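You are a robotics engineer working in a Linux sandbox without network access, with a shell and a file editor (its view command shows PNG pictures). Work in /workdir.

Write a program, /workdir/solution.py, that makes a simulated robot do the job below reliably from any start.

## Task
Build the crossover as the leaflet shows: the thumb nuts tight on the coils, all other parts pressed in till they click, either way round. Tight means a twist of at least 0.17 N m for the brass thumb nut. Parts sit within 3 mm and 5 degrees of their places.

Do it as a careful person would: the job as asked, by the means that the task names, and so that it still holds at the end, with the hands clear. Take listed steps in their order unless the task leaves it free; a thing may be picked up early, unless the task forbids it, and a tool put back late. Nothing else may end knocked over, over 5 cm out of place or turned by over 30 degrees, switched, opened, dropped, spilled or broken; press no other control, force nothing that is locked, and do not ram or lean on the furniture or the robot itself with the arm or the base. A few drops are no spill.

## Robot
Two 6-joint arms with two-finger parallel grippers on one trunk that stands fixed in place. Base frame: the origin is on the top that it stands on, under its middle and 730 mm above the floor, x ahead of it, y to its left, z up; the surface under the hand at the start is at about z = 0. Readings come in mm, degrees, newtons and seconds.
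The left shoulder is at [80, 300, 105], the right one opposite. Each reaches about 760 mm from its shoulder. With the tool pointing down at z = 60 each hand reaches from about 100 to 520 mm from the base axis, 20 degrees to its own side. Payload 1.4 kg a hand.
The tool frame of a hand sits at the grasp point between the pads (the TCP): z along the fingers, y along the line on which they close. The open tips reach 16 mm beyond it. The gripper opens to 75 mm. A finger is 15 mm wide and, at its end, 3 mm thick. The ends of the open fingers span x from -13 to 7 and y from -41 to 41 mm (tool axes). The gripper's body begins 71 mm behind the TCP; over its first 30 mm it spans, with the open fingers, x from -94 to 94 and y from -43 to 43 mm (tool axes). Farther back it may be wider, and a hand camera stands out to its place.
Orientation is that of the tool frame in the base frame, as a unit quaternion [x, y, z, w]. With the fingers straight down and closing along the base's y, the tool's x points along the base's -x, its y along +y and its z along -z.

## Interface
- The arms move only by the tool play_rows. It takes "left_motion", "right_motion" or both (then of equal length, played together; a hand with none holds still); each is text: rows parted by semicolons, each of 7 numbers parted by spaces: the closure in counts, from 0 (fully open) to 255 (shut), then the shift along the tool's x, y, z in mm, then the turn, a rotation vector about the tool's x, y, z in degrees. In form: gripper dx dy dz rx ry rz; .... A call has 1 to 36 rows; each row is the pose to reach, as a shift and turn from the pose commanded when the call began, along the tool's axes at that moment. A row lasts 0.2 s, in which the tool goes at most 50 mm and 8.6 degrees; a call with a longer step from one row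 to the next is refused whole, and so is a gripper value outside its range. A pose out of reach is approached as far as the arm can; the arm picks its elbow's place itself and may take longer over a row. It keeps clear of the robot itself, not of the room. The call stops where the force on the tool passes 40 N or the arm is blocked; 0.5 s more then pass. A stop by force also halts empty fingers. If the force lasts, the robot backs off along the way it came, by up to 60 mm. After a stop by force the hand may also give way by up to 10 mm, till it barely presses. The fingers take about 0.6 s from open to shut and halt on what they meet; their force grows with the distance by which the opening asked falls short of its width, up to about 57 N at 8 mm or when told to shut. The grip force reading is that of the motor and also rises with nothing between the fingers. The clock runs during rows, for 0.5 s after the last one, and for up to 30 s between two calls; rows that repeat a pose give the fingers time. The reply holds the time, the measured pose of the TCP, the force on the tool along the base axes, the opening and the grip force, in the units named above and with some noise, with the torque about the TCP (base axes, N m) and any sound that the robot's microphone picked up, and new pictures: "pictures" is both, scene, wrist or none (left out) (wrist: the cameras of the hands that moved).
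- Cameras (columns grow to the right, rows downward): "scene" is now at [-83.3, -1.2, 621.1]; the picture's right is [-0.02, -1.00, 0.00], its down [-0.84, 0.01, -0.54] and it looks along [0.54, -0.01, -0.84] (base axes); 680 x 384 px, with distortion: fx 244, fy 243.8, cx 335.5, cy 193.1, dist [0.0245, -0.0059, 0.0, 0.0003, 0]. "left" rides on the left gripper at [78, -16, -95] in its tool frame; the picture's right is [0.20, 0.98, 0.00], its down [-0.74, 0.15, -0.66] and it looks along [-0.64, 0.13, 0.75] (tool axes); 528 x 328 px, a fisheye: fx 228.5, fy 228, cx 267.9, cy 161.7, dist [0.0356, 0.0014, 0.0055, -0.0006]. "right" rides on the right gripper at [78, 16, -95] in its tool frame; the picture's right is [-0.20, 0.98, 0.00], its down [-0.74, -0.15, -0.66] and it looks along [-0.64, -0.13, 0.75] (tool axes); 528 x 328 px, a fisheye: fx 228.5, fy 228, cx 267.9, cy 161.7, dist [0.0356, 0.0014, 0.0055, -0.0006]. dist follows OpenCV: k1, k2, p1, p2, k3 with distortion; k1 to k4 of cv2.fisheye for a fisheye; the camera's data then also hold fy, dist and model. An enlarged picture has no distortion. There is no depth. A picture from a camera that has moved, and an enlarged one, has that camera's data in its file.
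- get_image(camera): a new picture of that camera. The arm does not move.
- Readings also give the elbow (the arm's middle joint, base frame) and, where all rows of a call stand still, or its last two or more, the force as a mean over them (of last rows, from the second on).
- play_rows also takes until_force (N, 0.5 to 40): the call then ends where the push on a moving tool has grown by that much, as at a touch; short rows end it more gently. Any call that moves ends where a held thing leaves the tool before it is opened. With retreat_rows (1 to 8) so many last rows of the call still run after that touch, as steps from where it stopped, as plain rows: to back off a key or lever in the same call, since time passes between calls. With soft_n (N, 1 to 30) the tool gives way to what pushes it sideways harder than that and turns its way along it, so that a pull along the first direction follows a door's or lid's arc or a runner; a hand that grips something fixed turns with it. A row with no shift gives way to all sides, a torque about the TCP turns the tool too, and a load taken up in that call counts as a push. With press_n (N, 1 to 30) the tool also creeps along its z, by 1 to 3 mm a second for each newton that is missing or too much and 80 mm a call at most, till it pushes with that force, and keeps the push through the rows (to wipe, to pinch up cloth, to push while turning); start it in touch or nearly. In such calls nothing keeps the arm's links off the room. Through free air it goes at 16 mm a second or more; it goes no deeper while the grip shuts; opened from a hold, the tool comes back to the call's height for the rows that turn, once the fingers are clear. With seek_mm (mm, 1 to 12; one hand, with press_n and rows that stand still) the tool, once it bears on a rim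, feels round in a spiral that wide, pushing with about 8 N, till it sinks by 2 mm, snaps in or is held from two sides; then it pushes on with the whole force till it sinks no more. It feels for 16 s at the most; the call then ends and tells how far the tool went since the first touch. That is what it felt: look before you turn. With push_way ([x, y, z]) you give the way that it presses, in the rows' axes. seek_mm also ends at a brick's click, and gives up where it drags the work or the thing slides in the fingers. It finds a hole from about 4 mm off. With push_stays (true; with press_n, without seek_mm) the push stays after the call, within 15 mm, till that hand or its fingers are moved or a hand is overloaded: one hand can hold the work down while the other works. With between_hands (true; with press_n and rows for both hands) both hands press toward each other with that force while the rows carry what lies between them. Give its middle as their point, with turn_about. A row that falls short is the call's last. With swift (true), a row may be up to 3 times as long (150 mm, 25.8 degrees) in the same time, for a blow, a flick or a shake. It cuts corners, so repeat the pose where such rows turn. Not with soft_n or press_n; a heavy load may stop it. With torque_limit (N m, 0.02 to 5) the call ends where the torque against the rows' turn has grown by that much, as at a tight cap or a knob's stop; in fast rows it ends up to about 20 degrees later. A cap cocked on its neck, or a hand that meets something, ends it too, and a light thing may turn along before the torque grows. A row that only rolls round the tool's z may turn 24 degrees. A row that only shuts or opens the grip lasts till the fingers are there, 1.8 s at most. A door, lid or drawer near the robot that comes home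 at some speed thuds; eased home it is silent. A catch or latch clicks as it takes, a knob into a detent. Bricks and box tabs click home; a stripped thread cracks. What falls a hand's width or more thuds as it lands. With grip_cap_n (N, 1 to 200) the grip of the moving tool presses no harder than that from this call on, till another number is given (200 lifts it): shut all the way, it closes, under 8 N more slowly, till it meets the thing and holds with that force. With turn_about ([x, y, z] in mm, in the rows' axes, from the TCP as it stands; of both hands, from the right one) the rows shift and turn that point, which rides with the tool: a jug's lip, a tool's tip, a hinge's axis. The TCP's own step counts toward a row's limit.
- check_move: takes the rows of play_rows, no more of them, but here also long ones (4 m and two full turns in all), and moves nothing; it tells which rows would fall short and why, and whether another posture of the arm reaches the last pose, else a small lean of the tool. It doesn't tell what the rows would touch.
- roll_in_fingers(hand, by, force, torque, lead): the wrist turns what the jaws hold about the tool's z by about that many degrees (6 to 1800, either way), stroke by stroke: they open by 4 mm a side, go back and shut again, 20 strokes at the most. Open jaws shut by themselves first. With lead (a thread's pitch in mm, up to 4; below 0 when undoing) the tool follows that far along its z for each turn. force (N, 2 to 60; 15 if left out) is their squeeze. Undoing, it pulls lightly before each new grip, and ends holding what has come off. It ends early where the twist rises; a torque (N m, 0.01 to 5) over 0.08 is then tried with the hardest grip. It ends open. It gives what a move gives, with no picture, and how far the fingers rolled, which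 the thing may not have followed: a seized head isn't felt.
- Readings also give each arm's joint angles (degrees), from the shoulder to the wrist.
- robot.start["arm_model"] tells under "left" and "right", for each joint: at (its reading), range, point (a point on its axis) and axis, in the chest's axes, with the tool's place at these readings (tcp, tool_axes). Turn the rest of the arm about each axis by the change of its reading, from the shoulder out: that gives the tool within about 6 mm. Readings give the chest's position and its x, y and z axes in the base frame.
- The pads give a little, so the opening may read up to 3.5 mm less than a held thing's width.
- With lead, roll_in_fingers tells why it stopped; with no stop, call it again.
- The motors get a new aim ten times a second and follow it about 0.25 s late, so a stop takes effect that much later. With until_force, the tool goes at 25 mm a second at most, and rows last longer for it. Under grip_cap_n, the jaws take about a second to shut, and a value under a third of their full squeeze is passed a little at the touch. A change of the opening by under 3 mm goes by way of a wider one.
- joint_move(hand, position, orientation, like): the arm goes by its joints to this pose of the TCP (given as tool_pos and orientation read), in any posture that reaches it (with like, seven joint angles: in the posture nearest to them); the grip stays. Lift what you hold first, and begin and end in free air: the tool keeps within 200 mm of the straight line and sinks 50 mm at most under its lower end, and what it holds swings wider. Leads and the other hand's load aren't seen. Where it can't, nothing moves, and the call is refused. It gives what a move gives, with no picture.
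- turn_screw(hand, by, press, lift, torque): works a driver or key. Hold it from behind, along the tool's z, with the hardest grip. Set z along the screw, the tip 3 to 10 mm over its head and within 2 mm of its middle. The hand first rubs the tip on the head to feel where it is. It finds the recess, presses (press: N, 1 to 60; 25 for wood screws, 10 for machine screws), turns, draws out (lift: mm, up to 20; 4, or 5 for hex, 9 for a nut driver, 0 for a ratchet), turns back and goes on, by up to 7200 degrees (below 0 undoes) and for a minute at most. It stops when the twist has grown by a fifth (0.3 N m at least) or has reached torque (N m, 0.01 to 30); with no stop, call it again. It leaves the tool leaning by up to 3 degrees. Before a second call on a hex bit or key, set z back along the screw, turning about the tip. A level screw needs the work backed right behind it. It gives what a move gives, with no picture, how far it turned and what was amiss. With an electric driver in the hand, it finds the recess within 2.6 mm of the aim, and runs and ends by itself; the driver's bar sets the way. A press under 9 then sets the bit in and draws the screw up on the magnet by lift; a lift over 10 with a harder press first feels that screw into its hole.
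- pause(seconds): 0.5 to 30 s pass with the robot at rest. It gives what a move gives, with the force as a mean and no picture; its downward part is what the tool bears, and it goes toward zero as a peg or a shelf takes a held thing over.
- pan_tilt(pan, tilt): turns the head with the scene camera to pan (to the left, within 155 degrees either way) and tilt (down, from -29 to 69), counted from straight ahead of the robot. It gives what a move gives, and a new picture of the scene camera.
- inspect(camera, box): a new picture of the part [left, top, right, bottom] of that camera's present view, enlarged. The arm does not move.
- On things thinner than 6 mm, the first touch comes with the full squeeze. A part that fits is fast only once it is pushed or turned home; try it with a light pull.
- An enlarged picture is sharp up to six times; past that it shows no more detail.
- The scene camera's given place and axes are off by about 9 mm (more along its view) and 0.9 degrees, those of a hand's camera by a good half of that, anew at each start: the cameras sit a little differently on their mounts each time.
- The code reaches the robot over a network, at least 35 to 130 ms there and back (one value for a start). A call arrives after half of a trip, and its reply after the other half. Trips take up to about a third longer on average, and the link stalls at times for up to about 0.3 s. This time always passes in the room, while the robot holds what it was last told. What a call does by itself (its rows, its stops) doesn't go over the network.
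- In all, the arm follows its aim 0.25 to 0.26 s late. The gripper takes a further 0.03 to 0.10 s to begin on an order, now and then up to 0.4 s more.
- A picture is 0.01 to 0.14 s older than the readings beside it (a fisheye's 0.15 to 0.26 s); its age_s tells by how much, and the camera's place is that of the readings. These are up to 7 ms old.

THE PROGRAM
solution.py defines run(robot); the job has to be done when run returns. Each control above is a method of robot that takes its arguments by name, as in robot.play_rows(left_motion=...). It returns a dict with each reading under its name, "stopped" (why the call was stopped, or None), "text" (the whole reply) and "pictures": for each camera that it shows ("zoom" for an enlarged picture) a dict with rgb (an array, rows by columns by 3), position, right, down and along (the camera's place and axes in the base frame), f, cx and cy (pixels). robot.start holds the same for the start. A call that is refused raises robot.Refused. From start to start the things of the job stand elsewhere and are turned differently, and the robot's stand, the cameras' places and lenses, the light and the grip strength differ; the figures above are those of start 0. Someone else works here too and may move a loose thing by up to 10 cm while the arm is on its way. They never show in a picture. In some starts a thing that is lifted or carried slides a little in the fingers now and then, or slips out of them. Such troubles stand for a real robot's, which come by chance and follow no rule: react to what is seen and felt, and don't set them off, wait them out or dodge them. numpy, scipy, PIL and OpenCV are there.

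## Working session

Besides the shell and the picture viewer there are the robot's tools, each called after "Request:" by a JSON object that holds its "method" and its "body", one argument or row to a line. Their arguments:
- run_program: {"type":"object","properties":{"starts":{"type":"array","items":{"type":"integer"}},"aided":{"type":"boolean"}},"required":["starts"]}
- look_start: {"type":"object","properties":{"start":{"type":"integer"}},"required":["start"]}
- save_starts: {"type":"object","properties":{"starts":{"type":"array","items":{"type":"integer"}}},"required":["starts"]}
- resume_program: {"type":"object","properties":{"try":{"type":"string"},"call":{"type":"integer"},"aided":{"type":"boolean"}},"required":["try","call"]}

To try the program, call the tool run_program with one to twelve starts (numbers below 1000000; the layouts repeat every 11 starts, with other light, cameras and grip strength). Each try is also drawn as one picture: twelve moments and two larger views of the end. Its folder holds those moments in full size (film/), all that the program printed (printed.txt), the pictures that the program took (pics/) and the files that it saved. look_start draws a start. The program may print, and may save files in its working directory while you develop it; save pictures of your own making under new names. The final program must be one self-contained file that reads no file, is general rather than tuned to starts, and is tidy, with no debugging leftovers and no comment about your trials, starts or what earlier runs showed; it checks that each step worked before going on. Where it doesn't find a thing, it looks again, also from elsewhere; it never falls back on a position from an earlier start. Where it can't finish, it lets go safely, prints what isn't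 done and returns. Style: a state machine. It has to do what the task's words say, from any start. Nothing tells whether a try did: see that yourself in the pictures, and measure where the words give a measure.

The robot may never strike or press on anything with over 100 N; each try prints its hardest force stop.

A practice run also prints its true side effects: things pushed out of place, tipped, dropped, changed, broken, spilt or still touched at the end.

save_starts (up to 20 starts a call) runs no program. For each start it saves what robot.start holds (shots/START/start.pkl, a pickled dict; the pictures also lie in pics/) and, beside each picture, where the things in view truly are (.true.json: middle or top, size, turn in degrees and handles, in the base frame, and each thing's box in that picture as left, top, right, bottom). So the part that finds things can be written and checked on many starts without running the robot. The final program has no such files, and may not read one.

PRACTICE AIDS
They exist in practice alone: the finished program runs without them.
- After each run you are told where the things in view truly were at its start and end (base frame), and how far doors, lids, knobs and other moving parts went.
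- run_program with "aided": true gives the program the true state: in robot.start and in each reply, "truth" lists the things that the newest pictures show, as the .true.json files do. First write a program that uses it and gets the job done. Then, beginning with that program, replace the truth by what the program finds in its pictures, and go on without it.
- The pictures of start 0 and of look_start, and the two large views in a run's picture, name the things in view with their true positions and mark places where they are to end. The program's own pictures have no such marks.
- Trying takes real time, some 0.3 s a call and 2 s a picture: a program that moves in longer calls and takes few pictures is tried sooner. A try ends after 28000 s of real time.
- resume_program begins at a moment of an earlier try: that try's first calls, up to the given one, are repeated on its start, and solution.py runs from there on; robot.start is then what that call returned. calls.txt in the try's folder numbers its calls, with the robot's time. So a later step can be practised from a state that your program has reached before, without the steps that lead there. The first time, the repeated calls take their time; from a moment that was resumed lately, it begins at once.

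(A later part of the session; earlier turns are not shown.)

Request:
{"method": "run_program", "body": {
  "starts": [216,217,218,219,220,221,222,223]
}}

```text
start 216: the program ran to its end; ended at 1609 s after 791 calls; force stops 0; side effects: none; picture: runs/038_start216/film.png
truly, at the start (base frame, mm): large copper coil middle [379.0, 412.0, 26.0], turned -30.0 degrees; medium copper coil middle [483.0, 133.0, 24.0], turned 78.0 degrees; small copper coil middle [492.0, 259.0, 22.0], turned -133.0 degrees; brass thumb nut middle [215.0, 146.0, 21.0], turned -9.0 degrees; brass thumb nut middle [567.0, 323.0, 10.0], turned 83.0 degrees; brass thumb nut middle [221.0, 336.0, 21.0], turned -22.0 degrees; ceramic resistor middle [481.0, -233.0, 20.0], turned 59.0 degrees; ceramic resistor middle [481.0, -172.0, 20.0], turned 31.0 degrees; green terminal block middle [163.0, 120.0, 10.0], turned 176.0 degrees; green terminal block middle [230.0, -7.0, 21.0], turned 86.0 degrees; orange blade fuse middle [174.0, -194.0, 5.0], turned 143.0 degrees; yellow can capacitor middle [477.0, -65.0, 34.0], turned -53.0 degrees; blue can capacitor middle [393.0, -263.0, 31.0], turned -122.0 degrees; red can capacitor middle [550.0, -270.0, 18.0], turned -174.0 degrees; black can capacitor middle [158.0, -73.0, 15.0], turned 113.0 degrees; circuit board middle [357.0, 65.0, 38.0], turned -90.0 degrees
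truly, at the end (base frame, mm): large copper coil middle [398.0, 151.0, 37.0], turned -91.0 degrees; medium copper coil middle [399.0, 74.0, 35.0], turned 78.0 degrees; small copper coil middle [398.0, 6.0, 33.0], turned 178.0 degrees; brass thumb nut middle [398.0, 74.0, 57.0], turned 5.0 degrees; brass thumb nut middle [398.0, 6.0, 53.0], turned -121.0 degrees; brass thumb nut middle [398.0, 151.0, 61.0], turned -50.0 degrees; ceramic resistor middle [318.0, -6.0, 31.0], turned 90.0 degrees; ceramic resistor middle [318.0, -39.0, 31.0], turned -90.0 degrees; green terminal block middle [358.0, 205.0, 32.0], turned -90.0 degrees; green terminal block middle [357.0, -73.0, 32.0], turned 90.0 degrees; orange blade fuse middle [406.0, -46.0, 33.0], turned 90.0 degrees; yellow can capacitor middle [321.0, 161.0, 45.0], turned -145.0 degrees; blue can capacitor middle [321.0, 113.0, 42.0], turned -92.0 degrees; red can capacitor middle [321.0, 69.0, 40.0], turned -131.0 degrees; black can capacitor middle [321.0, 30.0, 37.0], turned 53.0 degrees; circuit board middle [358.0, 66.0, 38.0], turned -90.0 degrees
truly, parts that move: flight case left latch turns from 0 (shut) to 70 (open) degrees: 0 at the start, 0 to 0 on the way, 0 at the end; cable reeler crank turns from 0 (shut) to 360 (open) degrees: 0 at the start, 0 to 0 on the way, 0 at the end
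Fitted: the large coil at (40, 85).
Fitted: the medium coil at (40, 8).
Fitted: the small coil at (40, -60).
Fitted: the thumb nut at (40, 85).
Fitted: the thumb nut at (40, 8).
grasp: the fingers are 0 mm apart on a part 25 mm wide
grasp: the hand does not get down to the thumb nut
grasp: the fingers are 0 mm apart on a part 25 mm wide
recover: the left arm was stopped: stopped in row 1 (left hand): the held thing left the tool; the commanded pose is now the measured one
grasp: the hand does not get down to the thumb nut
Fitted: the thumb nut at (40, -60).
Fitted: the resistor at (-40, -72).
Fitted: the resistor at (-40, -105).
Fitted: the terminal block at (0, -139).
Fitted: the terminal block at (0, 139).
Fitted: the fuse at (48, -112).
Fitted: the black capacitor at (-37, -36).
Fitted: the red capacitor at (-37, 3).
Fitted: the blue capacitor at (-37, 47).
grasp: the hand does not get down to the yellow capacitor
grasp: the hand does not get down to the yellow capacitor
Fitted: the yellow capacitor at (-37, 95).

start 217: the program ran to its end; ended at 1222 s after 658 calls; force stops 0; side effects: none; picture: runs/038_start217/film.png
truly, at the start (base frame, mm): large copper coil middle [536.0, 355.0, 23.0], turned -148.0 degrees; medium copper coil middle [356.0, 359.0, 24.0], turned 104.0 degrees; small copper coil middle [280.0, 423.0, 22.0], turned -140.0 degrees; brass thumb nut middle [165.0, 143.0, 10.0], turned -48.0 degrees; brass thumb nut middle [181.0, 39.0, 11.0], turned 94.0 degrees; brass thumb nut middle [437.0, 423.0, 21.0], turned 170.0 degrees; ceramic resistor middle [231.0, -215.0, 20.0], turned 50.0 degrees; ceramic resistor middle [568.0, -192.0, 9.0], turned -174.0 degrees; green terminal block middle [248.0, 179.0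, 21.0], turned 171.0 degrees; green terminal block middle [247.0, 5.0, 21.0], turned -4.0 degrees; orange blade fuse middle [549.0, -265.0, 5.0], turned -132.0 degrees; yellow can capacitor middle [426.0, -327.0, 23.0], turned -50.0 degrees; blue can capacitor middle [245.0, -281.0, 31.0], turned -178.0 degrees; red can capacitor middle [475.0, -116.0, 29.0], turned 0.0 degrees; black can capacitor middle [341.0, -323.0, 15.0], turned -31.0 degrees; circuit board middle [357.0, 65.0, 38.0], turned -90.0 degrees
truly, at the end (base frame, mm): large copper coil middle [397.0, 151.0, 37.0], turned -101.0 degrees; medium copper coil middle [397.0, 74.0, 35.0], turned 149.0 degrees; small copper coil middle [396.0, 6.0, 33.0], turned 144.0 degrees; brass thumb nut middle [397.0, 151.0, 61.0], turned -31.0 degrees; brass thumb nut middle [397.0, 74.0, 57.0], turned 104.0 degrees; brass thumb nut middle [397.0, 6.0, 53.0], turned 66.0 degrees; ceramic resistor middle [317.0, -39.0, 31.0], turned -90.0 degrees; ceramic resistor middle [317.0, -6.0, 31.0], turned -90.0 degrees; green terminal block middle [357.0, 205.0, 32.0], turned -90.0 degrees; green terminal block middle [357.0, -73.0, 32.0], turned -90.0 degrees; orange blade fuse middle [405.0, -46.0, 33.0], turned 91.0 degrees; yellow can capacitor middle [320.0, 160.0, 44.0], turned -139.0 degrees; blue can capacitor middle [320.0, 112.0, 42.0], turned -163.0 degrees; red can capacitor middle [320.0, 69.0, 40.0], turned -105.0 degrees; black can capacitor middle [320.0, 30.0, 37.0], turned 14.0 degrees; cable reeler crank middle [306.0, 680.0, 312.0], turned to 0.0 degrees (shut 0.0, open 360.0)
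truly, parts that move: flight case left latch turns from 0 (shut) to 70 (open) degrees: 0 at the start, 0 to 0 on the way, 0 at the end; cable reeler crank turns from 0 (shut) to 360 (open) degrees: 0 at the start, 0 to 0 on the way, 0 at the end
Fitted: the large coil at (40, 85).
Fitted: the medium coil at (40, 8).
Fitted: the small coil at (40, -60).
Fitted: the thumb nut at (40, 85).
Fitted: the thumb nut at (40, 8).
Fitted: the thumb nut at (40, -60).
Fitted: the resistor at (-40, -105).
Fitted: the resistor at (-40, -72).
Fitted: the terminal block at (0, 139).
Fitted: the terminal block at (0, -139).
Fitted: the fuse at (48, -112).
Fitted: the black capacitor at (-37, -36).
Fitted: the red capacitor at (-37, 3).
Fitted: the blue capacitor at (-37, 47).
Fitted: the yellow capacitor at (-37, 95).

start 218: the program ran to its end; ended at 1190 s after 692 calls; force stops 0; side effects: none; picture: runs/038_start218/film.png
truly, at the start (base frame, mm): large copper coil middle [234.0, 324.0, 26.0], turned 175.0 degrees; medium copper coil middle [492.0, 287.0, 24.0], turned -170.0 degrees; small copper coil middle [218.0, 253.0, 22.0], turned -27.0 degrees; brass thumb nut middle [153.0, 148.0, 10.0], turned 145.0 degrees; brass thumb nut middle [389.0, 342.0, 21.0], turned -8.0 degrees; brass thumb nut middle [333.0, 368.0, 21.0], turned -116.0 degrees; ceramic resistor middle [491.0, 97.0, 20.0], turned -10.0 degrees; ceramic resistor middle [235.0, -26.0, 20.0], turned -164.0 degrees; green terminal block middle [518.0, -257.0, 21.0], turned 98.0 degrees; green terminal block middle [246.0, -260.0, 21.0], turned -15.0 degrees; orange blade fuse middle [481.0, -86.0, 22.0], turned -92.0 degrees; yellow can capacitor middle [480.0, -325.0, 23.0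], turned 159.0 degrees; blue can capacitor middle [423.0, -177.0, 31.0], turned 40.0 degrees; red can capacitor middle [164.0, 25.0, 12.0], turned 1.0 degrees; black can capacitor middle [153.0, -260.0, 15.0], turned -137.0 degrees; circuit board middle [357.0, 65.0, 38.0], turned -90.0 degrees
truly, at the end (base frame, mm): large copper coil middle [398.0, 149.0, 37.0], turned 100.0 degrees; medium copper coil middle [398.0, 73.0, 35.0], turned 160.0 degrees; small copper coil middle [398.0, 4.0, 33.0], turned 18.0 degrees; brass thumb nut middle [398.0, 150.0, 61.0], turned 164.0 degrees; brass thumb nut middle [398.0, 73.0, 57.0], turned -174.0 degrees; brass thumb nut middle [398.0, 5.0, 53.0], turned 110.0 degrees; ceramic resistor middle [318.0, -40.0, 31.0], turned -90.0 degrees; ceramic resistor middle [318.0, -7.0, 31.0], turned -90.0 degrees; green terminal block middle [358.0, 204.0, 32.0], turned 90.0 degrees; green terminal block middle [358.0, -74.0, 32.0], turned -90.0 degrees; orange blade fuse middle [406.0, -47.0, 33.0], turned -90.0 degrees; yellow can capacitor middle [321.0, 160.0, 44.0], turned 163.0 degrees; blue can capacitor middle [321.0, 112.0, 42.0], turned 55.0 degrees; red can capacitor middle [321.0, 68.0, 40.0], turned 102.0 degrees; black can capacitor middle [321.0, 29.0, 37.0], turned -167.0 degrees; cable reeler crank middle [306.0, 680.0, 312.0], turned to 0.0 degrees (shut 0.0, open 360.0)
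truly, parts that move: flight case left latch turns from 0 (shut) to 70 (open) degrees: 0 at the start, 0 to 0 on the way, 0 at the end; cable reeler crank turns from 0 (shut) to 360 (open) degrees: 0 at the start, 0 to 0 on the way, 0 at the end
Fitted: the large coil at (40, 85).
Fitted: the medium coil at (40, 8).
Fitted: the small coil at (40, -60).
Fitted: the thumb nut at (40, 85).
Fitted: the thumb nut at (40, 8).
Fitted: the thumb nut at (40, -60).
Fitted: the resistor at (-40, -72).
Fitted: the resistor at (-40, -105).
Fitted: the terminal block at (0, -139).
Fitted: the terminal block at (0, 139).
Fitted: the fuse at (48, -112).
Fitted: the black capacitor at (-37, -36).
Fitted: the red capacitor at (-37, 3).
Fitted: the blue capacitor at (-37, 47).
Fitted: the yellow capacitor at (-37, 95).

start 219: the program ran to its end; ended at 1223 s after 672 calls; force stops 0; side effects: none; picture: runs/038_start219/film.png
truly, at the start (base frame, mm): large copper coil middle [214.0, 365.0, 26.0], turned 75.0 degrees; medium copper coil middle [489.0, 343.0, 24.0], turned -114.0 degrees; small copper coil middle [500.0, 116.0, 22.0], turned 76.0 degrees; brass thumb nut middle [202.0, 120.0, 21.0], turned 22.0 degrees; brass thumb nut middle [221.0, 254.0, 21.0], turned -144.0 degrees; brass thumb nut middle [306.0, 299.0, 21.0], turned 117.0 degrees; ceramic resistor middle [144.0, -237.0, 9.0], turned -179.0 degrees; ceramic resistor middle [187.0, -53.0, 18.0], turned -90.0 degrees; green terminal block middle [161.0, 48.0, 10.0], turned -16.0 degrees; green terminal block middle [218.0, -334.0, 8.0], turned -162.0 degrees; orange blade fuse middle [153.0, -105.0, 11.0], turned -17.0 degrees; yellow can capacitor middle [325.0, -126.0, 34.0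], turned 152.0 degrees; blue can capacitor middle [542.0, -215.0, 15.0], turned 89.0 degrees; red can capacitor middle [289.0, -336.0, 18.0], turned -157.0 degrees; black can capacitor middle [454.0, -299.0, 26.0], turned -35.0 degrees; circuit board middle [357.0, 65.0, 38.0], turned -90.0 degrees
truly, at the end (base frame, mm): large copper coil middle [398.0, 150.0, 37.0], turned -15.0 degrees; medium copper coil middle [398.0, 73.0, 35.0], turned -159.0 degrees; small copper coil middle [398.0, 5.0, 33.0], turned 61.0 degrees; brass thumb nut middle [398.0, 150.0, 61.0], turned 37.0 degrees; brass thumb nut middle [398.0, 73.0, 57.0], turned -150.0 degrees; brass thumb nut middle [398.0, 5.0, 53.0], turned 132.0 degrees; ceramic resistor middle [318.0, -40.0, 31.0], turned -90.0 degrees; ceramic resistor middle [318.0, -7.0, 31.0], turned -90.0 degrees; green terminal block middle [358.0, 204.0, 32.0], turned 90.0 degrees; green terminal block middle [358.0, -74.0, 32.0], turned 90.0 degrees; orange blade fuse middle [406.0, -47.0, 33.0], turned -90.0 degrees; yellow can capacitor middle [321.0, 160.0, 45.0], turned 137.0 degrees; blue can capacitor middle [321.0, 112.0, 42.0], turned 151.0 degrees; red can capacitor middle [321.0, 68.0, 40.0], turned 53.0 degrees; black can capacitor middle [321.0, 29.0, 37.0], turned 9.0 degrees; cable reeler crank middle [306.0, 680.0, 312.0], turned to 0.0 degrees (shut 0.0, open 360.0)
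truly, parts that move: flight case left latch turns from 0 (shut) to 70 (open) degrees: 0 at the start, 0 to 0 on the way, 0 at the end; cable reeler crank turns from 0 (shut) to 360 (open) degrees: 0 at the start, 0 to 0 on the way, 0 at the end
Fitted: the large coil at (40, 85).
Fitted: the medium coil at (40, 8).
Fitted: the small coil at (40, -60).
Fitted: the thumb nut at (40, 85).
Fitted: the thumb nut at (40, 8).
Fitted: the thumb nut at (40, -60).
carry: the resistor can't be fitted the way it lies in the fingers
Fitted: the resistor at (-40, -72).
Fitted: the resistor at (-40, -105).
Fitted: the terminal block at (0, 139).
Fitted: the terminal block at (0, -139).
Fitted: the fuse at (48, -112).
Fitted: the black capacitor at (-37, -36).
Fitted: the red capacitor at (-37, 3).
Fitted: the blue capacitor at (-37, 47).
Fitted: the yellow capacitor at (-37, 95).

start 220: the program ran to its end; ended at 1111 s after 619 calls; force stops 0; side effects: none; picture: runs/038_start220/film.png
truly, at the start (base frame, mm): large copper coil middle [439.0, 339.0, 26.0], turned 177.0 degrees; medium copper coil middle [209.0, 220.0, 24.0], turned -47.0 degrees; small copper coil middle [195.0, 306.0, 22.0], turned -26.0 degrees; brass thumb nut middle [339.0, 392.0, 21.0], turned -101.0 degrees; brass thumb nut middle [177.0, 25.0, 10.0], turned -119.0 degrees; brass thumb nut middle [484.0, 120.0, 21.0], turned -150.0 degrees; ceramic resistor middle [330.0, -224.0, 20.0], turned -116.0 degrees; ceramic resistor middle [256.0, -291.0, 20.0], turned -137.0 degrees; green terminal block middle [227.0, 68.0, 21.0], turned -5.0 degrees; green terminal block middle [396.0, -250.0, 21.0], turned 93.0 degrees; orange blade fuse middle [195.0, -229.0, 22.0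], turned -110.0 degrees; yellow can capacitor middle [478.0, -97.0, 34.0], turned 41.0 degrees; blue can capacitor middle [558.0, -261.0, 20.0], turned 65.0 degrees; red can capacitor middle [493.0, -226.0, 29.0], turned 13.0 degrees; black can capacitor middle [323.0, -125.0, 26.0], turned 7.0 degrees; circuit board middle [357.0, 65.0, 38.0], turned -90.0 degrees
truly, at the end (base frame, mm): large copper coil middle [398.0, 150.0, 37.0], turned 146.0 degrees; medium copper coil middle [397.0, 73.0, 35.0], turned 13.0 degrees; small copper coil middle [398.0, 5.0, 33.0], turned -11.0 degrees; brass thumb nut middle [398.0, 150.0, 61.0], turned 110.0 degrees; brass thumb nut middle [398.0, 73.0, 57.0], turned -73.0 degrees; brass thumb nut middle [397.0, 5.0, 53.0], turned 167.0 degrees; ceramic resistor middle [317.0, -7.0, 31.0], turned -90.0 degrees; ceramic resistor middle [317.0, -40.0, 31.0], turned -90.0 degrees; green terminal block middle [358.0, 204.0, 32.0], turned 89.0 degrees; green terminal block middle [357.0, -74.0, 32.0], turned 89.0 degrees; orange blade fuse middle [405.0, -47.0, 33.0], turned -90.0 degrees; yellow can capacitor middle [321.0, 160.0, 44.0], turned 71.0 degrees; blue can capacitor middle [321.0, 112.0, 42.0], turned 154.0 degrees; red can capacitor middle [321.0, 68.0, 40.0], turned 58.0 degrees; black can capacitor middle [320.0, 29.0, 37.0], turned 36.0 degrees; cable reeler crank middle [306.0, 680.0, 312.0], turned to 0.0 degrees (shut 0.0, open 360.0)
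truly, parts that move: flight case left latch turns from 0 (shut) to 70 (open) degrees: 0 at the start, 0 to 0 on the way, 0 at the end; cable reeler crank turns from 0 (shut) to 360 (open) degrees: 0 at the start, 0 to 0 on the way, 0 at the end
Fitted: the large coil at (40, 85).
Fitted: the medium coil at (40, 8).
Fitted: the small coil at (40, -60).
Fitted: the thumb nut at (40, 85).
Fitted: the thumb nut at (40, 8).
Fitted: the thumb nut at (40, -60).
Fitted: the resistor at (-40, -72).
Fitted: the resistor at (-40, -105).
Fitted: the terminal block at (0, -139).
Fitted: the terminal block at (0, 139).
Fitted: the fuse at (48, -112).
Fitted: the black capacitor at (-37, -36).
Fitted: the red capacitor at (-37, 3).
Fitted: the blue capacitor at (-37, 47).
Fitted: the yellow capacitor at (-37, 95).

start 221: the program ran to its end; ended at 1143 s after 647 calls; force stops 0; side effects: none; picture: runs/038_start221/film.png
truly, at the start (base frame, mm): large copper coil middle [482.0, 215.0, 26.0], turned 90.0 degrees; medium copper coil middle [542.0, 319.0, 19.0], turned -158.0 degrees; small copper coil middle [171.0, 127.0, 16.0], turned 177.0 degrees; brass thumb nut middle [194.0, 251.0, 21.0], turned 165.0 degrees; brass thumb nut middle [238.0, 171.0, 21.0], turned 163.0 degrees; ceramic resistor middle [220.0, 11.0, 20.0], turned -52.0 degrees; ceramic resistor middle [465.0, -16.0, 20.0], turned -165.0 degrees; green terminal block middle [168.0, -95.0, 10.0], turned 158.0 degrees; green terminal block middle [248.0, -271.0, 21.0], turned -175.0 degrees; orange blade fuse middle [518.0, -264.0, 22.0], turned 127.0 degrees; yellow can capacitor middle [339.0, -275.0, 34.0], turned 177.0 degrees; blue can capacitor middle [510.0, -326.0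, 20.0], turned -175.0 degrees; red can capacitor middle [411.0, -192.0, 29.0], turned -112.0 degrees; black can capacitor middle [424.0, -265.0, 26.0], turned -38.0 degrees; circuit board middle [357.0, 65.0, 38.0], turned -90.0 degrees; crossover kit board middle [357.0, 65.0, 10.0], turned -90.0 degrees
truly, at the end (base frame, mm): large copper coil middle [398.0, 150.0, 37.0], turned 90.0 degrees; medium copper coil middle [397.0, 73.0, 35.0], turned -83.0 degrees; small copper coil middle [397.0, 5.0, 33.0], turned -106.0 degrees; brass thumb nut middle [398.0, 151.0, 61.0], turned 164.0 degrees; brass thumb nut middle [398.0, 74.0, 57.0], turned -167.0 degrees; brass thumb nut middle [398.0, 6.0, 53.0], turned 41.0 degrees; ceramic resistor middle [318.0, -6.0, 31.0], turned -90.0 degrees; ceramic resistor middle [318.0, -39.0, 31.0], turned -90.0 degrees; green terminal block middle [358.0, 205.0, 32.0], turned -90.0 degrees; green terminal block middle [358.0, -73.0, 32.0], turned 90.0 degrees; orange blade fuse middle [405.0, -46.0, 33.0], turned 90.0 degrees; yellow can capacitor middle [321.0, 161.0, 44.0], turned -138.0 degrees; blue can capacitor middle [321.0, 112.0, 42.0], turned -70.0 degrees; red can capacitor middle [321.0, 69.0, 40.0], turned -112.0 degrees; black can capacitor middle [321.0, 30.0, 37.0], turned -39.0 degrees; cable reeler crank middle [306.0, 680.0, 312.0], turned to 0.0 degrees (shut 0.0, open 360.0)
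truly, parts that move: flight case left latch turns from 0 (shut) to 70 (open) degrees: 0 at the start, 0 to 0 on the way, 0 at the end; cable reeler crank turns from 0 (shut) to 360 (open) degrees: 0 at the start, 0 to 0 on the way, 0 at the end
Fitted: the large coil at (40, 85).
Fitted: the medium coil at (40, 8).
Fitted: the small coil at (40, -60).
Fitted: the thumb nut at (40, 85).
Fitted: the thumb nut at (40, 8).
Fitted: the thumb nut at (40, -60).
Fitted: the resistor at (-40, -72).
Fitted: the resistor at (-40, -105).
Fitted: the terminal block at (0, -139).
Fitted: the terminal block at (0, 139).
Fitted: the fuse at (48, -112).
Fitted: the black capacitor at (-37, -36).
Fitted: the red capacitor at (-37, 3).
Fitted: the blue capacitor at (-37, 47).
Fitted: the yellow capacitor at (-37, 95).

start 222: the program ran to its end; ended at 1174 s after 677 calls; force stops 0; side effects: none; picture: runs/038_start222/film.png
truly, at the start (base frame, mm): large copper coil middle [550.0, 341.0, 21.0], turned -116.0 degrees; medium copper coil middle [177.0, 306.0, 20.0], turned -87.0 degrees; small copper coil middle [251.0, 285.0, 22.0], turned 77.0 degrees; brass thumb nut middle [418.0, 255.0, 21.0], turned -33.0 degrees; brass thumb nut middle [414.0, 306.0, 21.0], turned 92.0 degrees; brass thumb nut middle [240.0, 425.0, 21.0], turned -162.0 degrees; ceramic resistor middle [316.0, -269.0, 20.0], turned 33.0 degrees; ceramic resistor middle [158.0, -103.0, 9.0], turned -93.0 degrees; green terminal block middle [162.0, 73.0, 10.0], turned 9.0 degrees; green terminal block middle [232.0, -82.0, 21.0], turned 165.0 degrees; orange blade fuse middle [471.0, 11.0, 22.0], turned 154.0 degrees; yellow can capacitor middle [486.0, -115.0, 34.0],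 turned 131.0 degrees; blue can capacitor middle [331.0, -203.0, 31.0], turned 18.0 degrees; red can capacitor middle [433.0, -126.0, 29.0], turned 77.0 degrees; black can capacitor middle [289.0, -341.0, 15.0], turned 101.0 degrees; circuit board middle [357.0, 65.0, 38.0], turned -90.0 degrees
truly, at the end (base frame, mm): large copper coil middle [398.0, 150.0, 37.0], turned -86.0 degrees; medium copper coil middle [397.0, 74.0, 35.0], turned 63.0 degrees; small copper coil middle [398.0, 6.0, 33.0], turned -73.0 degrees; brass thumb nut middle [398.0, 74.0, 57.0], turned -117.0 degrees; brass thumb nut middle [398.0, 151.0, 61.0], turned 61.0 degrees; brass thumb nut middle [398.0, 6.0, 53.0], turned 75.0 degrees; ceramic resistor middle [318.0, -39.0, 31.0], turned 90.0 degrees; ceramic resistor middle [318.0, -6.0, 31.0], turned -90.0 degrees; green terminal block middle [358.0, 205.0, 32.0], turned 90.0 degrees; green terminal block middle [358.0, -73.0, 32.0], turned 90.0 degrees; orange blade fuse middle [406.0, -46.0, 33.0], turned 90.0 degrees; yellow can capacitor middle [321.0, 161.0, 44.0], turned 175.0 degrees; blue can capacitor middle [321.0, 113.0, 42.0], turned 3.0 degrees; red can capacitor middle [321.0, 69.0, 40.0], turned 151.0 degrees; black can capacitor middle [321.0, 30.0, 37.0], turned 102.0 degrees; cable reeler crank middle [306.0, 680.0, 312.0], turned to 0.0 degrees (shut 0.0, open 360.0)
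truly, parts that move: flight case left latch turns from 0 (shut) to 70 (open) degrees: 0 at the start, 0 to 0 on the way, 0 at the end; cable reeler crank turns from 0 (shut) to 360 (open) degrees: 0 at the start, 0 to 0 on the way, 0 at the end
grasp: the fingers are 48 mm apart on a part 58 mm wide
recover: the left arm was stopped: stopped in row 3 (left hand): the held thing left the tool; the commanded pose is now the measured one
Fitted: the large coil at (40, 85).
Fitted: the medium coil at (40, 8).
Fitted: the small coil at (40, -60).
Fitted: the thumb nut at (40, 85).
Fitted: the thumb nut at (40, 8).
Fitted: the thumb nut at (40, -60).
Fitted: the resistor at (-40, -72).
Fitted: the resistor at (-40, -105).
Fitted: the terminal block at (0, -139).
Fitted: the terminal block at (0, 139).
Fitted: the fuse at (48, -112).
Fitted: the black capacitor at (-37, -36).
Fitted: the red capacitor at (-37, 3).
Fitted: the blue capacitor at (-37, 47).
Fitted: the yellow capacitor at (-37, 95).

start 223: the program ran to its end; ended at 1158 s after 653 calls; force stops 0; side effects: none; picture: runs/038_start223/film.png
truly, at the start (base frame, mm): large copper coil middle [503.0, 400.0, 26.0], turned 0.0 degrees; medium copper coil middle [208.0, 365.0, 24.0], turned -57.0 degrees; small copper coil middle [454.0, 326.0, 22.0], turned -177.0 degrees; brass thumb nut middle [472.0, 41.0, 21.0], turned -143.0 degrees; brass thumb nut middle [503.0, 270.0, 21.0], turned 113.0 degrees; brass thumb nut middle [471.0, 163.0, 21.0], turned -111.0 degrees; ceramic resistor middle [373.0, -201.0, 20.0], turned -118.0 degrees; ceramic resistor middle [254.0, -299.0, 20.0], turned 12.0 degrees; green terminal block middle [208.0, -11.0, 21.0], turned -85.0 degrees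; green terminal block middle [220.0, -128.0, 21.0], turned -171.0 degrees; orange blade fuse middle [406.0, -151.0, 22.0], turned -3.0 degrees; yellow can capacitor middle [234.0, 51.0, 34.0], turned 1.0 degrees; blue can capacitor middle [501.0, -108.0, 31.0], turned -15.0 degrees; red can capacitor middle [553.0, -221.0, 18.0], turned 149.0 degrees; black can capacitor middle [510.0, -235.0, 26.0], turned 86.0 degrees; circuit board middle [357.0, 65.0, 38.0], turned -90.0 degrees
truly, at the end (base frame, mm): large copper coil middle [398.0, 150.0, 37.0], turned -30.0 degrees; medium copper coil middle [397.0, 73.0, 35.0], turned -161.0 degrees; small copper coil middle [397.0, 6.0, 33.0], turned 152.0 degrees; brass thumb nut middle [398.0, 5.0, 53.0], turned -173.0 degrees; brass thumb nut middle [398.0, 73.0, 57.0], turned 53.0 degrees; brass thumb nut middle [398.0, 150.0, 61.0], turned -157.0 degrees; ceramic resistor middle [318.0, -39.0, 31.0], turned -90.0 degrees; ceramic resistor middle [318.0, -6.0, 31.0], turned -90.0 degrees; green terminal block middle [358.0, -74.0, 32.0], turned -90.0 degrees; green terminal block middle [358.0, 204.0, 32.0], turned 90.0 degrees; orange blade fuse middle [406.0, -47.0, 33.0], turned 90.0 degrees; yellow can capacitor middle [321.0, 161.0, 45.0], turned 0.0 degrees; blue can capacitor middle [321.0, 113.0, 42.0], turned 60.0 degrees; red can capacitor middle [321.0, 69.0, 40.0], turned 59.0 degrees; black can capacitor middle [321.0, 29.0, 37.0], turned 146.0 degrees; circuit board middle [358.0, 65.0, 38.0], turned -90.0 degrees
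truly, parts that move: flight case left latch turns from 0 (shut) to 70 (open) degrees: 0 at the start, 0 to 0 on the way, 0 at the end; cable reeler crank turns from 0 (shut) to 360 (open) degrees: 0 at the start, 0 to 0 on the way, 0 at the end
Fitted: the large coil at (40, 85).
Fitted: the medium coil at (40, 8).
Fitted: the small coil at (40, -60).
Fitted: the thumb nut at (40, 85).
Fitted: the thumb nut at (40, 8).
Fitted: the thumb nut at (40, -60).
Fitted: the resistor at (-40, -105).
Fitted: the resistor at (-40, -72).
Fitted: the terminal block at (0, -139).
Fitted: the terminal block at (0, 139).
Fitted: the fuse at (48, -112).
Fitted: the black capacitor at (-37, -36).
Fitted: the red capacitor at (-37, 3).
Fitted: the blue capacitor at (-37, 47).
Fitted: the yellow capacitor at (-37, 95).
```

```bash
cd /workdir && python summ.py 038 | cut -c1-330
```

```text
038_start216 twist [('0.37', '-0.2'), ('0.42', '0.5'), ('0.53', '0.2')] snaps 9 misses 3 slid 0 turned 0 regrasp 5
    reg [0.57, 0.62, 0.71, 0.71] near [0.54, 0.54, 0.55, 0.56] down [3.72, 4.58, 12.47] verify (0.73, 3.3) heard ["! {'stopped': 'stopped in row 1 (left hand): the held thing left the tool; the commanded pose is now the measured one'}"] ['TROUBLE the fingers are 0 mm apart on a part 25 mm wide', 'TROUBLE the hand does not get do
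038_start217 twist [('0.36', '-0.1'), ('0.44', '-0.2'), ('0.48', '-0.9')] snaps 9 misses 6 slid 1 turned 2 regrasp 4
    reg [0.6, 0.65, 0.7, 0.73] near [0.54, 0.63, 0.64, 0.65] down [1.05, 1.14, 1.16] verify (0.77, 2.5) heard [] []   verify yellow capacitor 0.84 2.5  #178
038_start218 twist [('0.35', '-0.1'), ('0.43', '0.2'), ('0.37', '-0.3')] snaps 9 misses 9 slid 0 turned 0 regrasp 4
    reg [0.57, 0.67, 0.71, 0.71] near [0.63, 0.63, 0.64, 0.64] down [1.86, 1.93, 2.87] verify (0.79, 1.6) heard [] []   verify yellow capacitor 0.87 1.6  #180
038_start219 twist [('0.38', '-0.1'), ('0.37', '-0.1'), ('0.57', '-0.2')] snaps 9 misses 7 slid 0 turned 3 regrasp 4
    reg [0.68, 0.75, 0.77, 0.78] near [0.63, 0.65, 0.65, 0.65] down [0.81, 0.83, 0.88] verify (0.75, 3.2) heard [] ["TROUBLE the resistor can't be fitted the way it lies in the fingers"]   verify yellow capacitor 0.84 3.2  #185
038_start220 twist [('0.36', '-0.1'), ('0.33', '0.4'), ('0.37', '-0.3')] snaps 9 misses 3 slid 0 turned 0 regrasp 1
    reg [0.48, 0.51, 0.56, 0.66] near [0.5, 0.55, 0.61, 0.61] down [0.92, 0.95, 1.95] verify (0.8, 2.8) heard [] []   verify yellow capacitor 0.85 2.8  #159
038_start221 twist [('0.49', '0.1'), ('0.51', '0.7'), ('0.47', '-0.4')] snaps 9 misses 3 slid 0 turned 1 regrasp 2
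    reg [0.59, 0.65, 0.66, 0.68] near [0.45, 0.47, 0.49, 0.52] down [0.98, 1.5, 1.88] verify (0.77, 2.2) heard [] []   verify yellow capacitor 0.84 2.2  #166
038_start222 twist [('0.4', '0.1'), ('0.43', '0.6'), ('0.54', '-0.4')] snaps 9 misses 4 slid 0 turned 0 regrasp 2
    reg [0.69, 0.7, 0.75, 0.75] near [0.64, 0.64, 0.65, 0.65] down [1.27, 1.39, 1.97] verify (0.75, 1.3) heard ["! {'stopped': 'stopped in row 3 (left hand): the held thing left the tool; the commanded pose is now the measured one'}"] ['TROUBLE the fingers are 48 mm apart on a part 58 mm wide', 'TROUBLE the left arm was stopped:
038_start223 twist [('0.39', '-0.2'), ('0.4', '-0.7'), ('0.41', '-0.4')] snaps 9 misses 5 slid 3 turned 0 regrasp 1
    reg [0.69, 0.73, 0.78, 0.78] near [0.58, 0.62, 0.65, 0.65] down [1.0, 1.13, 1.14] verify (0.78, 1.9) heard [] []   verify yellow capacitor 0.86 1.9  #169
```

```bash
cd /workdir && grep -n -B12 -A1 "TROUBLE" runs/038_start216/log.txt | cut -c1-200 | grep -v "overview\|size cue\|travel\|calibrate" | head -110
```

```text
358-  near ['0.69/25', '0.69/25', '0.72/32'] moved [-0.66 -0.03  4.31] turned [-0.21  2.58  0.02]   #79
359-  nut above 0.5
360-[done] t=585 real=1437 call=293
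361-[choose] t=585 real=1437 call=293
362-  plan thumb nut [ 209.  257.  -13. -180.   -0.   -0.] left 25 40.0 [205. 264.  -3. -16. -27. -59.] cost 23.2 False [-126.  100.    3.  -91.   53.    0.]
363-[look] t=585 real=1453 call=293
366-  seen 0.81 0.71 [ 0.24  4.23 -1.28] tilt 180.0
367-  plan thumb nut [210. 261. -14. 180.  -0.   0.] left 25 40.0 [205. 269.  -3. -16. -27. -59.] cost 24.2 False [-126.  100.    3.  -91.   53.    0.]
368-[grasp] t=604 real=1489 call=295
369-  down [1.34 0.56 0.94]
370:TROUBLE the fingers are 0 mm apart on a part 25 mm wide
371-[recover] t=627 real=1509 call=301
--
375-  found 10 of 10 [('yellow capacitor', [120.0, -131.0, 11.0]), ('blue capacitor', [36.0, -329.0, 9.0]), ('red capacitor', [194.0, -336.0, -5.0]), ('black capacitor', [-199.0, -140.0, -7.0]), ('thu
377-[choose] t=637 real=1547 call=313
378-  plan thumb nut [ 219.  241.  -13. -180.    0.   -0.] left 25 40.0 [217. 251.  -4. -34.  26. 101.] cost 24.4 False [-126. -130.    3.   18.  135. -103.]
379-[look] t=637 real=1563 call=313
382-  seen 0.92 0.99 [-1.68  2.2  -1.97] tilt 179.9
383-  plan thumb nut [218. 244. -15. 180.  -0.  -0.] left 25 40.0 [215. 254.  -5. -34.  26. 101.] cost 25.5 False [-126. -130.    3.   18.  135. -103.]
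384-[grasp] t=670 real=1607 call=315
385-  down [2.06 0.7  4.58]
386:TROUBLE the hand does not get down to the thumb nut
387-[recover] t=693 real=1632 call=321
--
393-[choose] t=702 real=1660 call=331
394-  plan thumb nut [ 218.  240.  -13. -180.    0.   -0.] left 25 40.0 [214. 247.  -3. -16. -27. -59.] cost 26.5 False [-126.  100.    3.  -91.   53.    0.]
395-[look] t=702 real=1669 call=331
398-  seen 0.83 0.72 [-1.18  5.08 -1.49] tilt 180.0
399-  plan thumb nut [217. 245. -14. 180.  -0.  -0.] left 25 40.0 [212. 253.  -3. -16. -27. -59.] cost 27.4 False [-126.  100.    3.  -91.   53.    0.]
400-[grasp] t=723 real=1696 call=333
401-  down [-1.29 -0.8  -2.19]
402-  near ['0.78/22', '0.74/20', '0.77/22'] moved [-0.75 -0.13  4.09] turned [ 0.26  0.83 -0.17]   #85
403-  held [-2.89  2.72  0.04] [ 0.03  0.03 -0.  ]
404:TROUBLE the fingers are 0 mm apart on a part 25 mm wide
405-[recover] t=742 real=1717 call=341
406-    ! {'stopped': 'stopped in row 1 (left hand): the held thing left the tool; the commanded pose is now the measured one'}
407:TROUBLE the left arm was stopped: stopped in row 1 (left hand): the held thing left the tool; the commanded pose is now the measured one
408-[recover] t=743 real=1718 call=342
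--
439-  seen 0.68 0.88 [ -1.19 -10.17  -0.86] tilt 67.9
440-  plan thumb nut [-127.   90.    0.   -8.   82.  109.] left 25 40.0 [-122.  104.   13.  -28.   39.   64.] cost 7.0 True [ 40. -60.  32.   0.   0.   0.]
441-[look] t=832 real=1889 call=374
444-  seen 0.76 0.88 [-3.06  3.23  1.65] tilt 67.8
445-  plan thumb nut [-130.   93.    2.   10.   79.  100.] left 25 40.0 [-121.  106.   14.  -26.   39.   41.] cost 7.5 True [ 40. -60.  32.   0.   0.   0.]
446-[grasp] t=851 real=1918 call=376
448-  down [-3.28  0.16 12.47]
449:TROUBLE the hand does not get down to the thumb nut
450-[recover] t=866 real=1936 call=381
--
840-[placed] t=1443 real=2972 call=702
841-[done] t=1443 real=2972 call=702
842-[choose] t=1443 real=2972 call=702
843-  plan yellow capacitor [ 120. -131.   11.   -0.   -0.    0.] left 34 49.0 [ 116. -132.   22.   33.    4. -162.] cost 3.0 True [-37.  95.  22.   0.   0.   0.]
844-[look] t=1443 real=2972 call=702
848-  seen 0.87 0.96 [ 0.03  1.06 -2.44] tilt 0.0
849-  plan yellow capacitor [ 120. -130.    9.    0.    0.    0.] left 34 49.0 [ 116. -131.   20.   32.    4. -162.] cost 3.1 True [-37.  95.  22.   0.   0.   0.]
850-[grasp] t=1453 real=2986 call=706
851-  down [-1.1   1.08 -3.26]
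852:TROUBLE the hand does not get down to the yellow capacitor
853-[recover] t=1462 real=2995 call=712
--
857-  found 1 of 1 [('yellow capacitor', [120.0, -131.0, 11.0])]  #172
859-[choose] t=1471 real=3018 call=722
860-  plan yellow capacitor [ 120. -131.   11.   -0.   -0.    0.] left 34 49.0 [ 116. -132.   22.   33.    4. -162.] cost 6.0 True [-37.  95.  22.   0.   0.   0.]
861-[look] t=1471 real=3024 call=722
864-  seen 0.88 0.98 [ 0.3   1.75 -1.84] tilt 0.1
865-  plan yellow capacitor [ 121. -129.   10.    0.   -0.    0.] left 34 49.0 [ 116. -130.   20.   32.    4. -162.] cost 6.2 True [-37.  95.  22.   0.   0.   0.]
866-[grasp] t=1488 real=3048 call=724
867-  down [-1.13  0.51 -3.72]
868:TROUBLE the hand does not get down to the yellow capacitor
869-[recover] t=1503 real=3063 call=730
```

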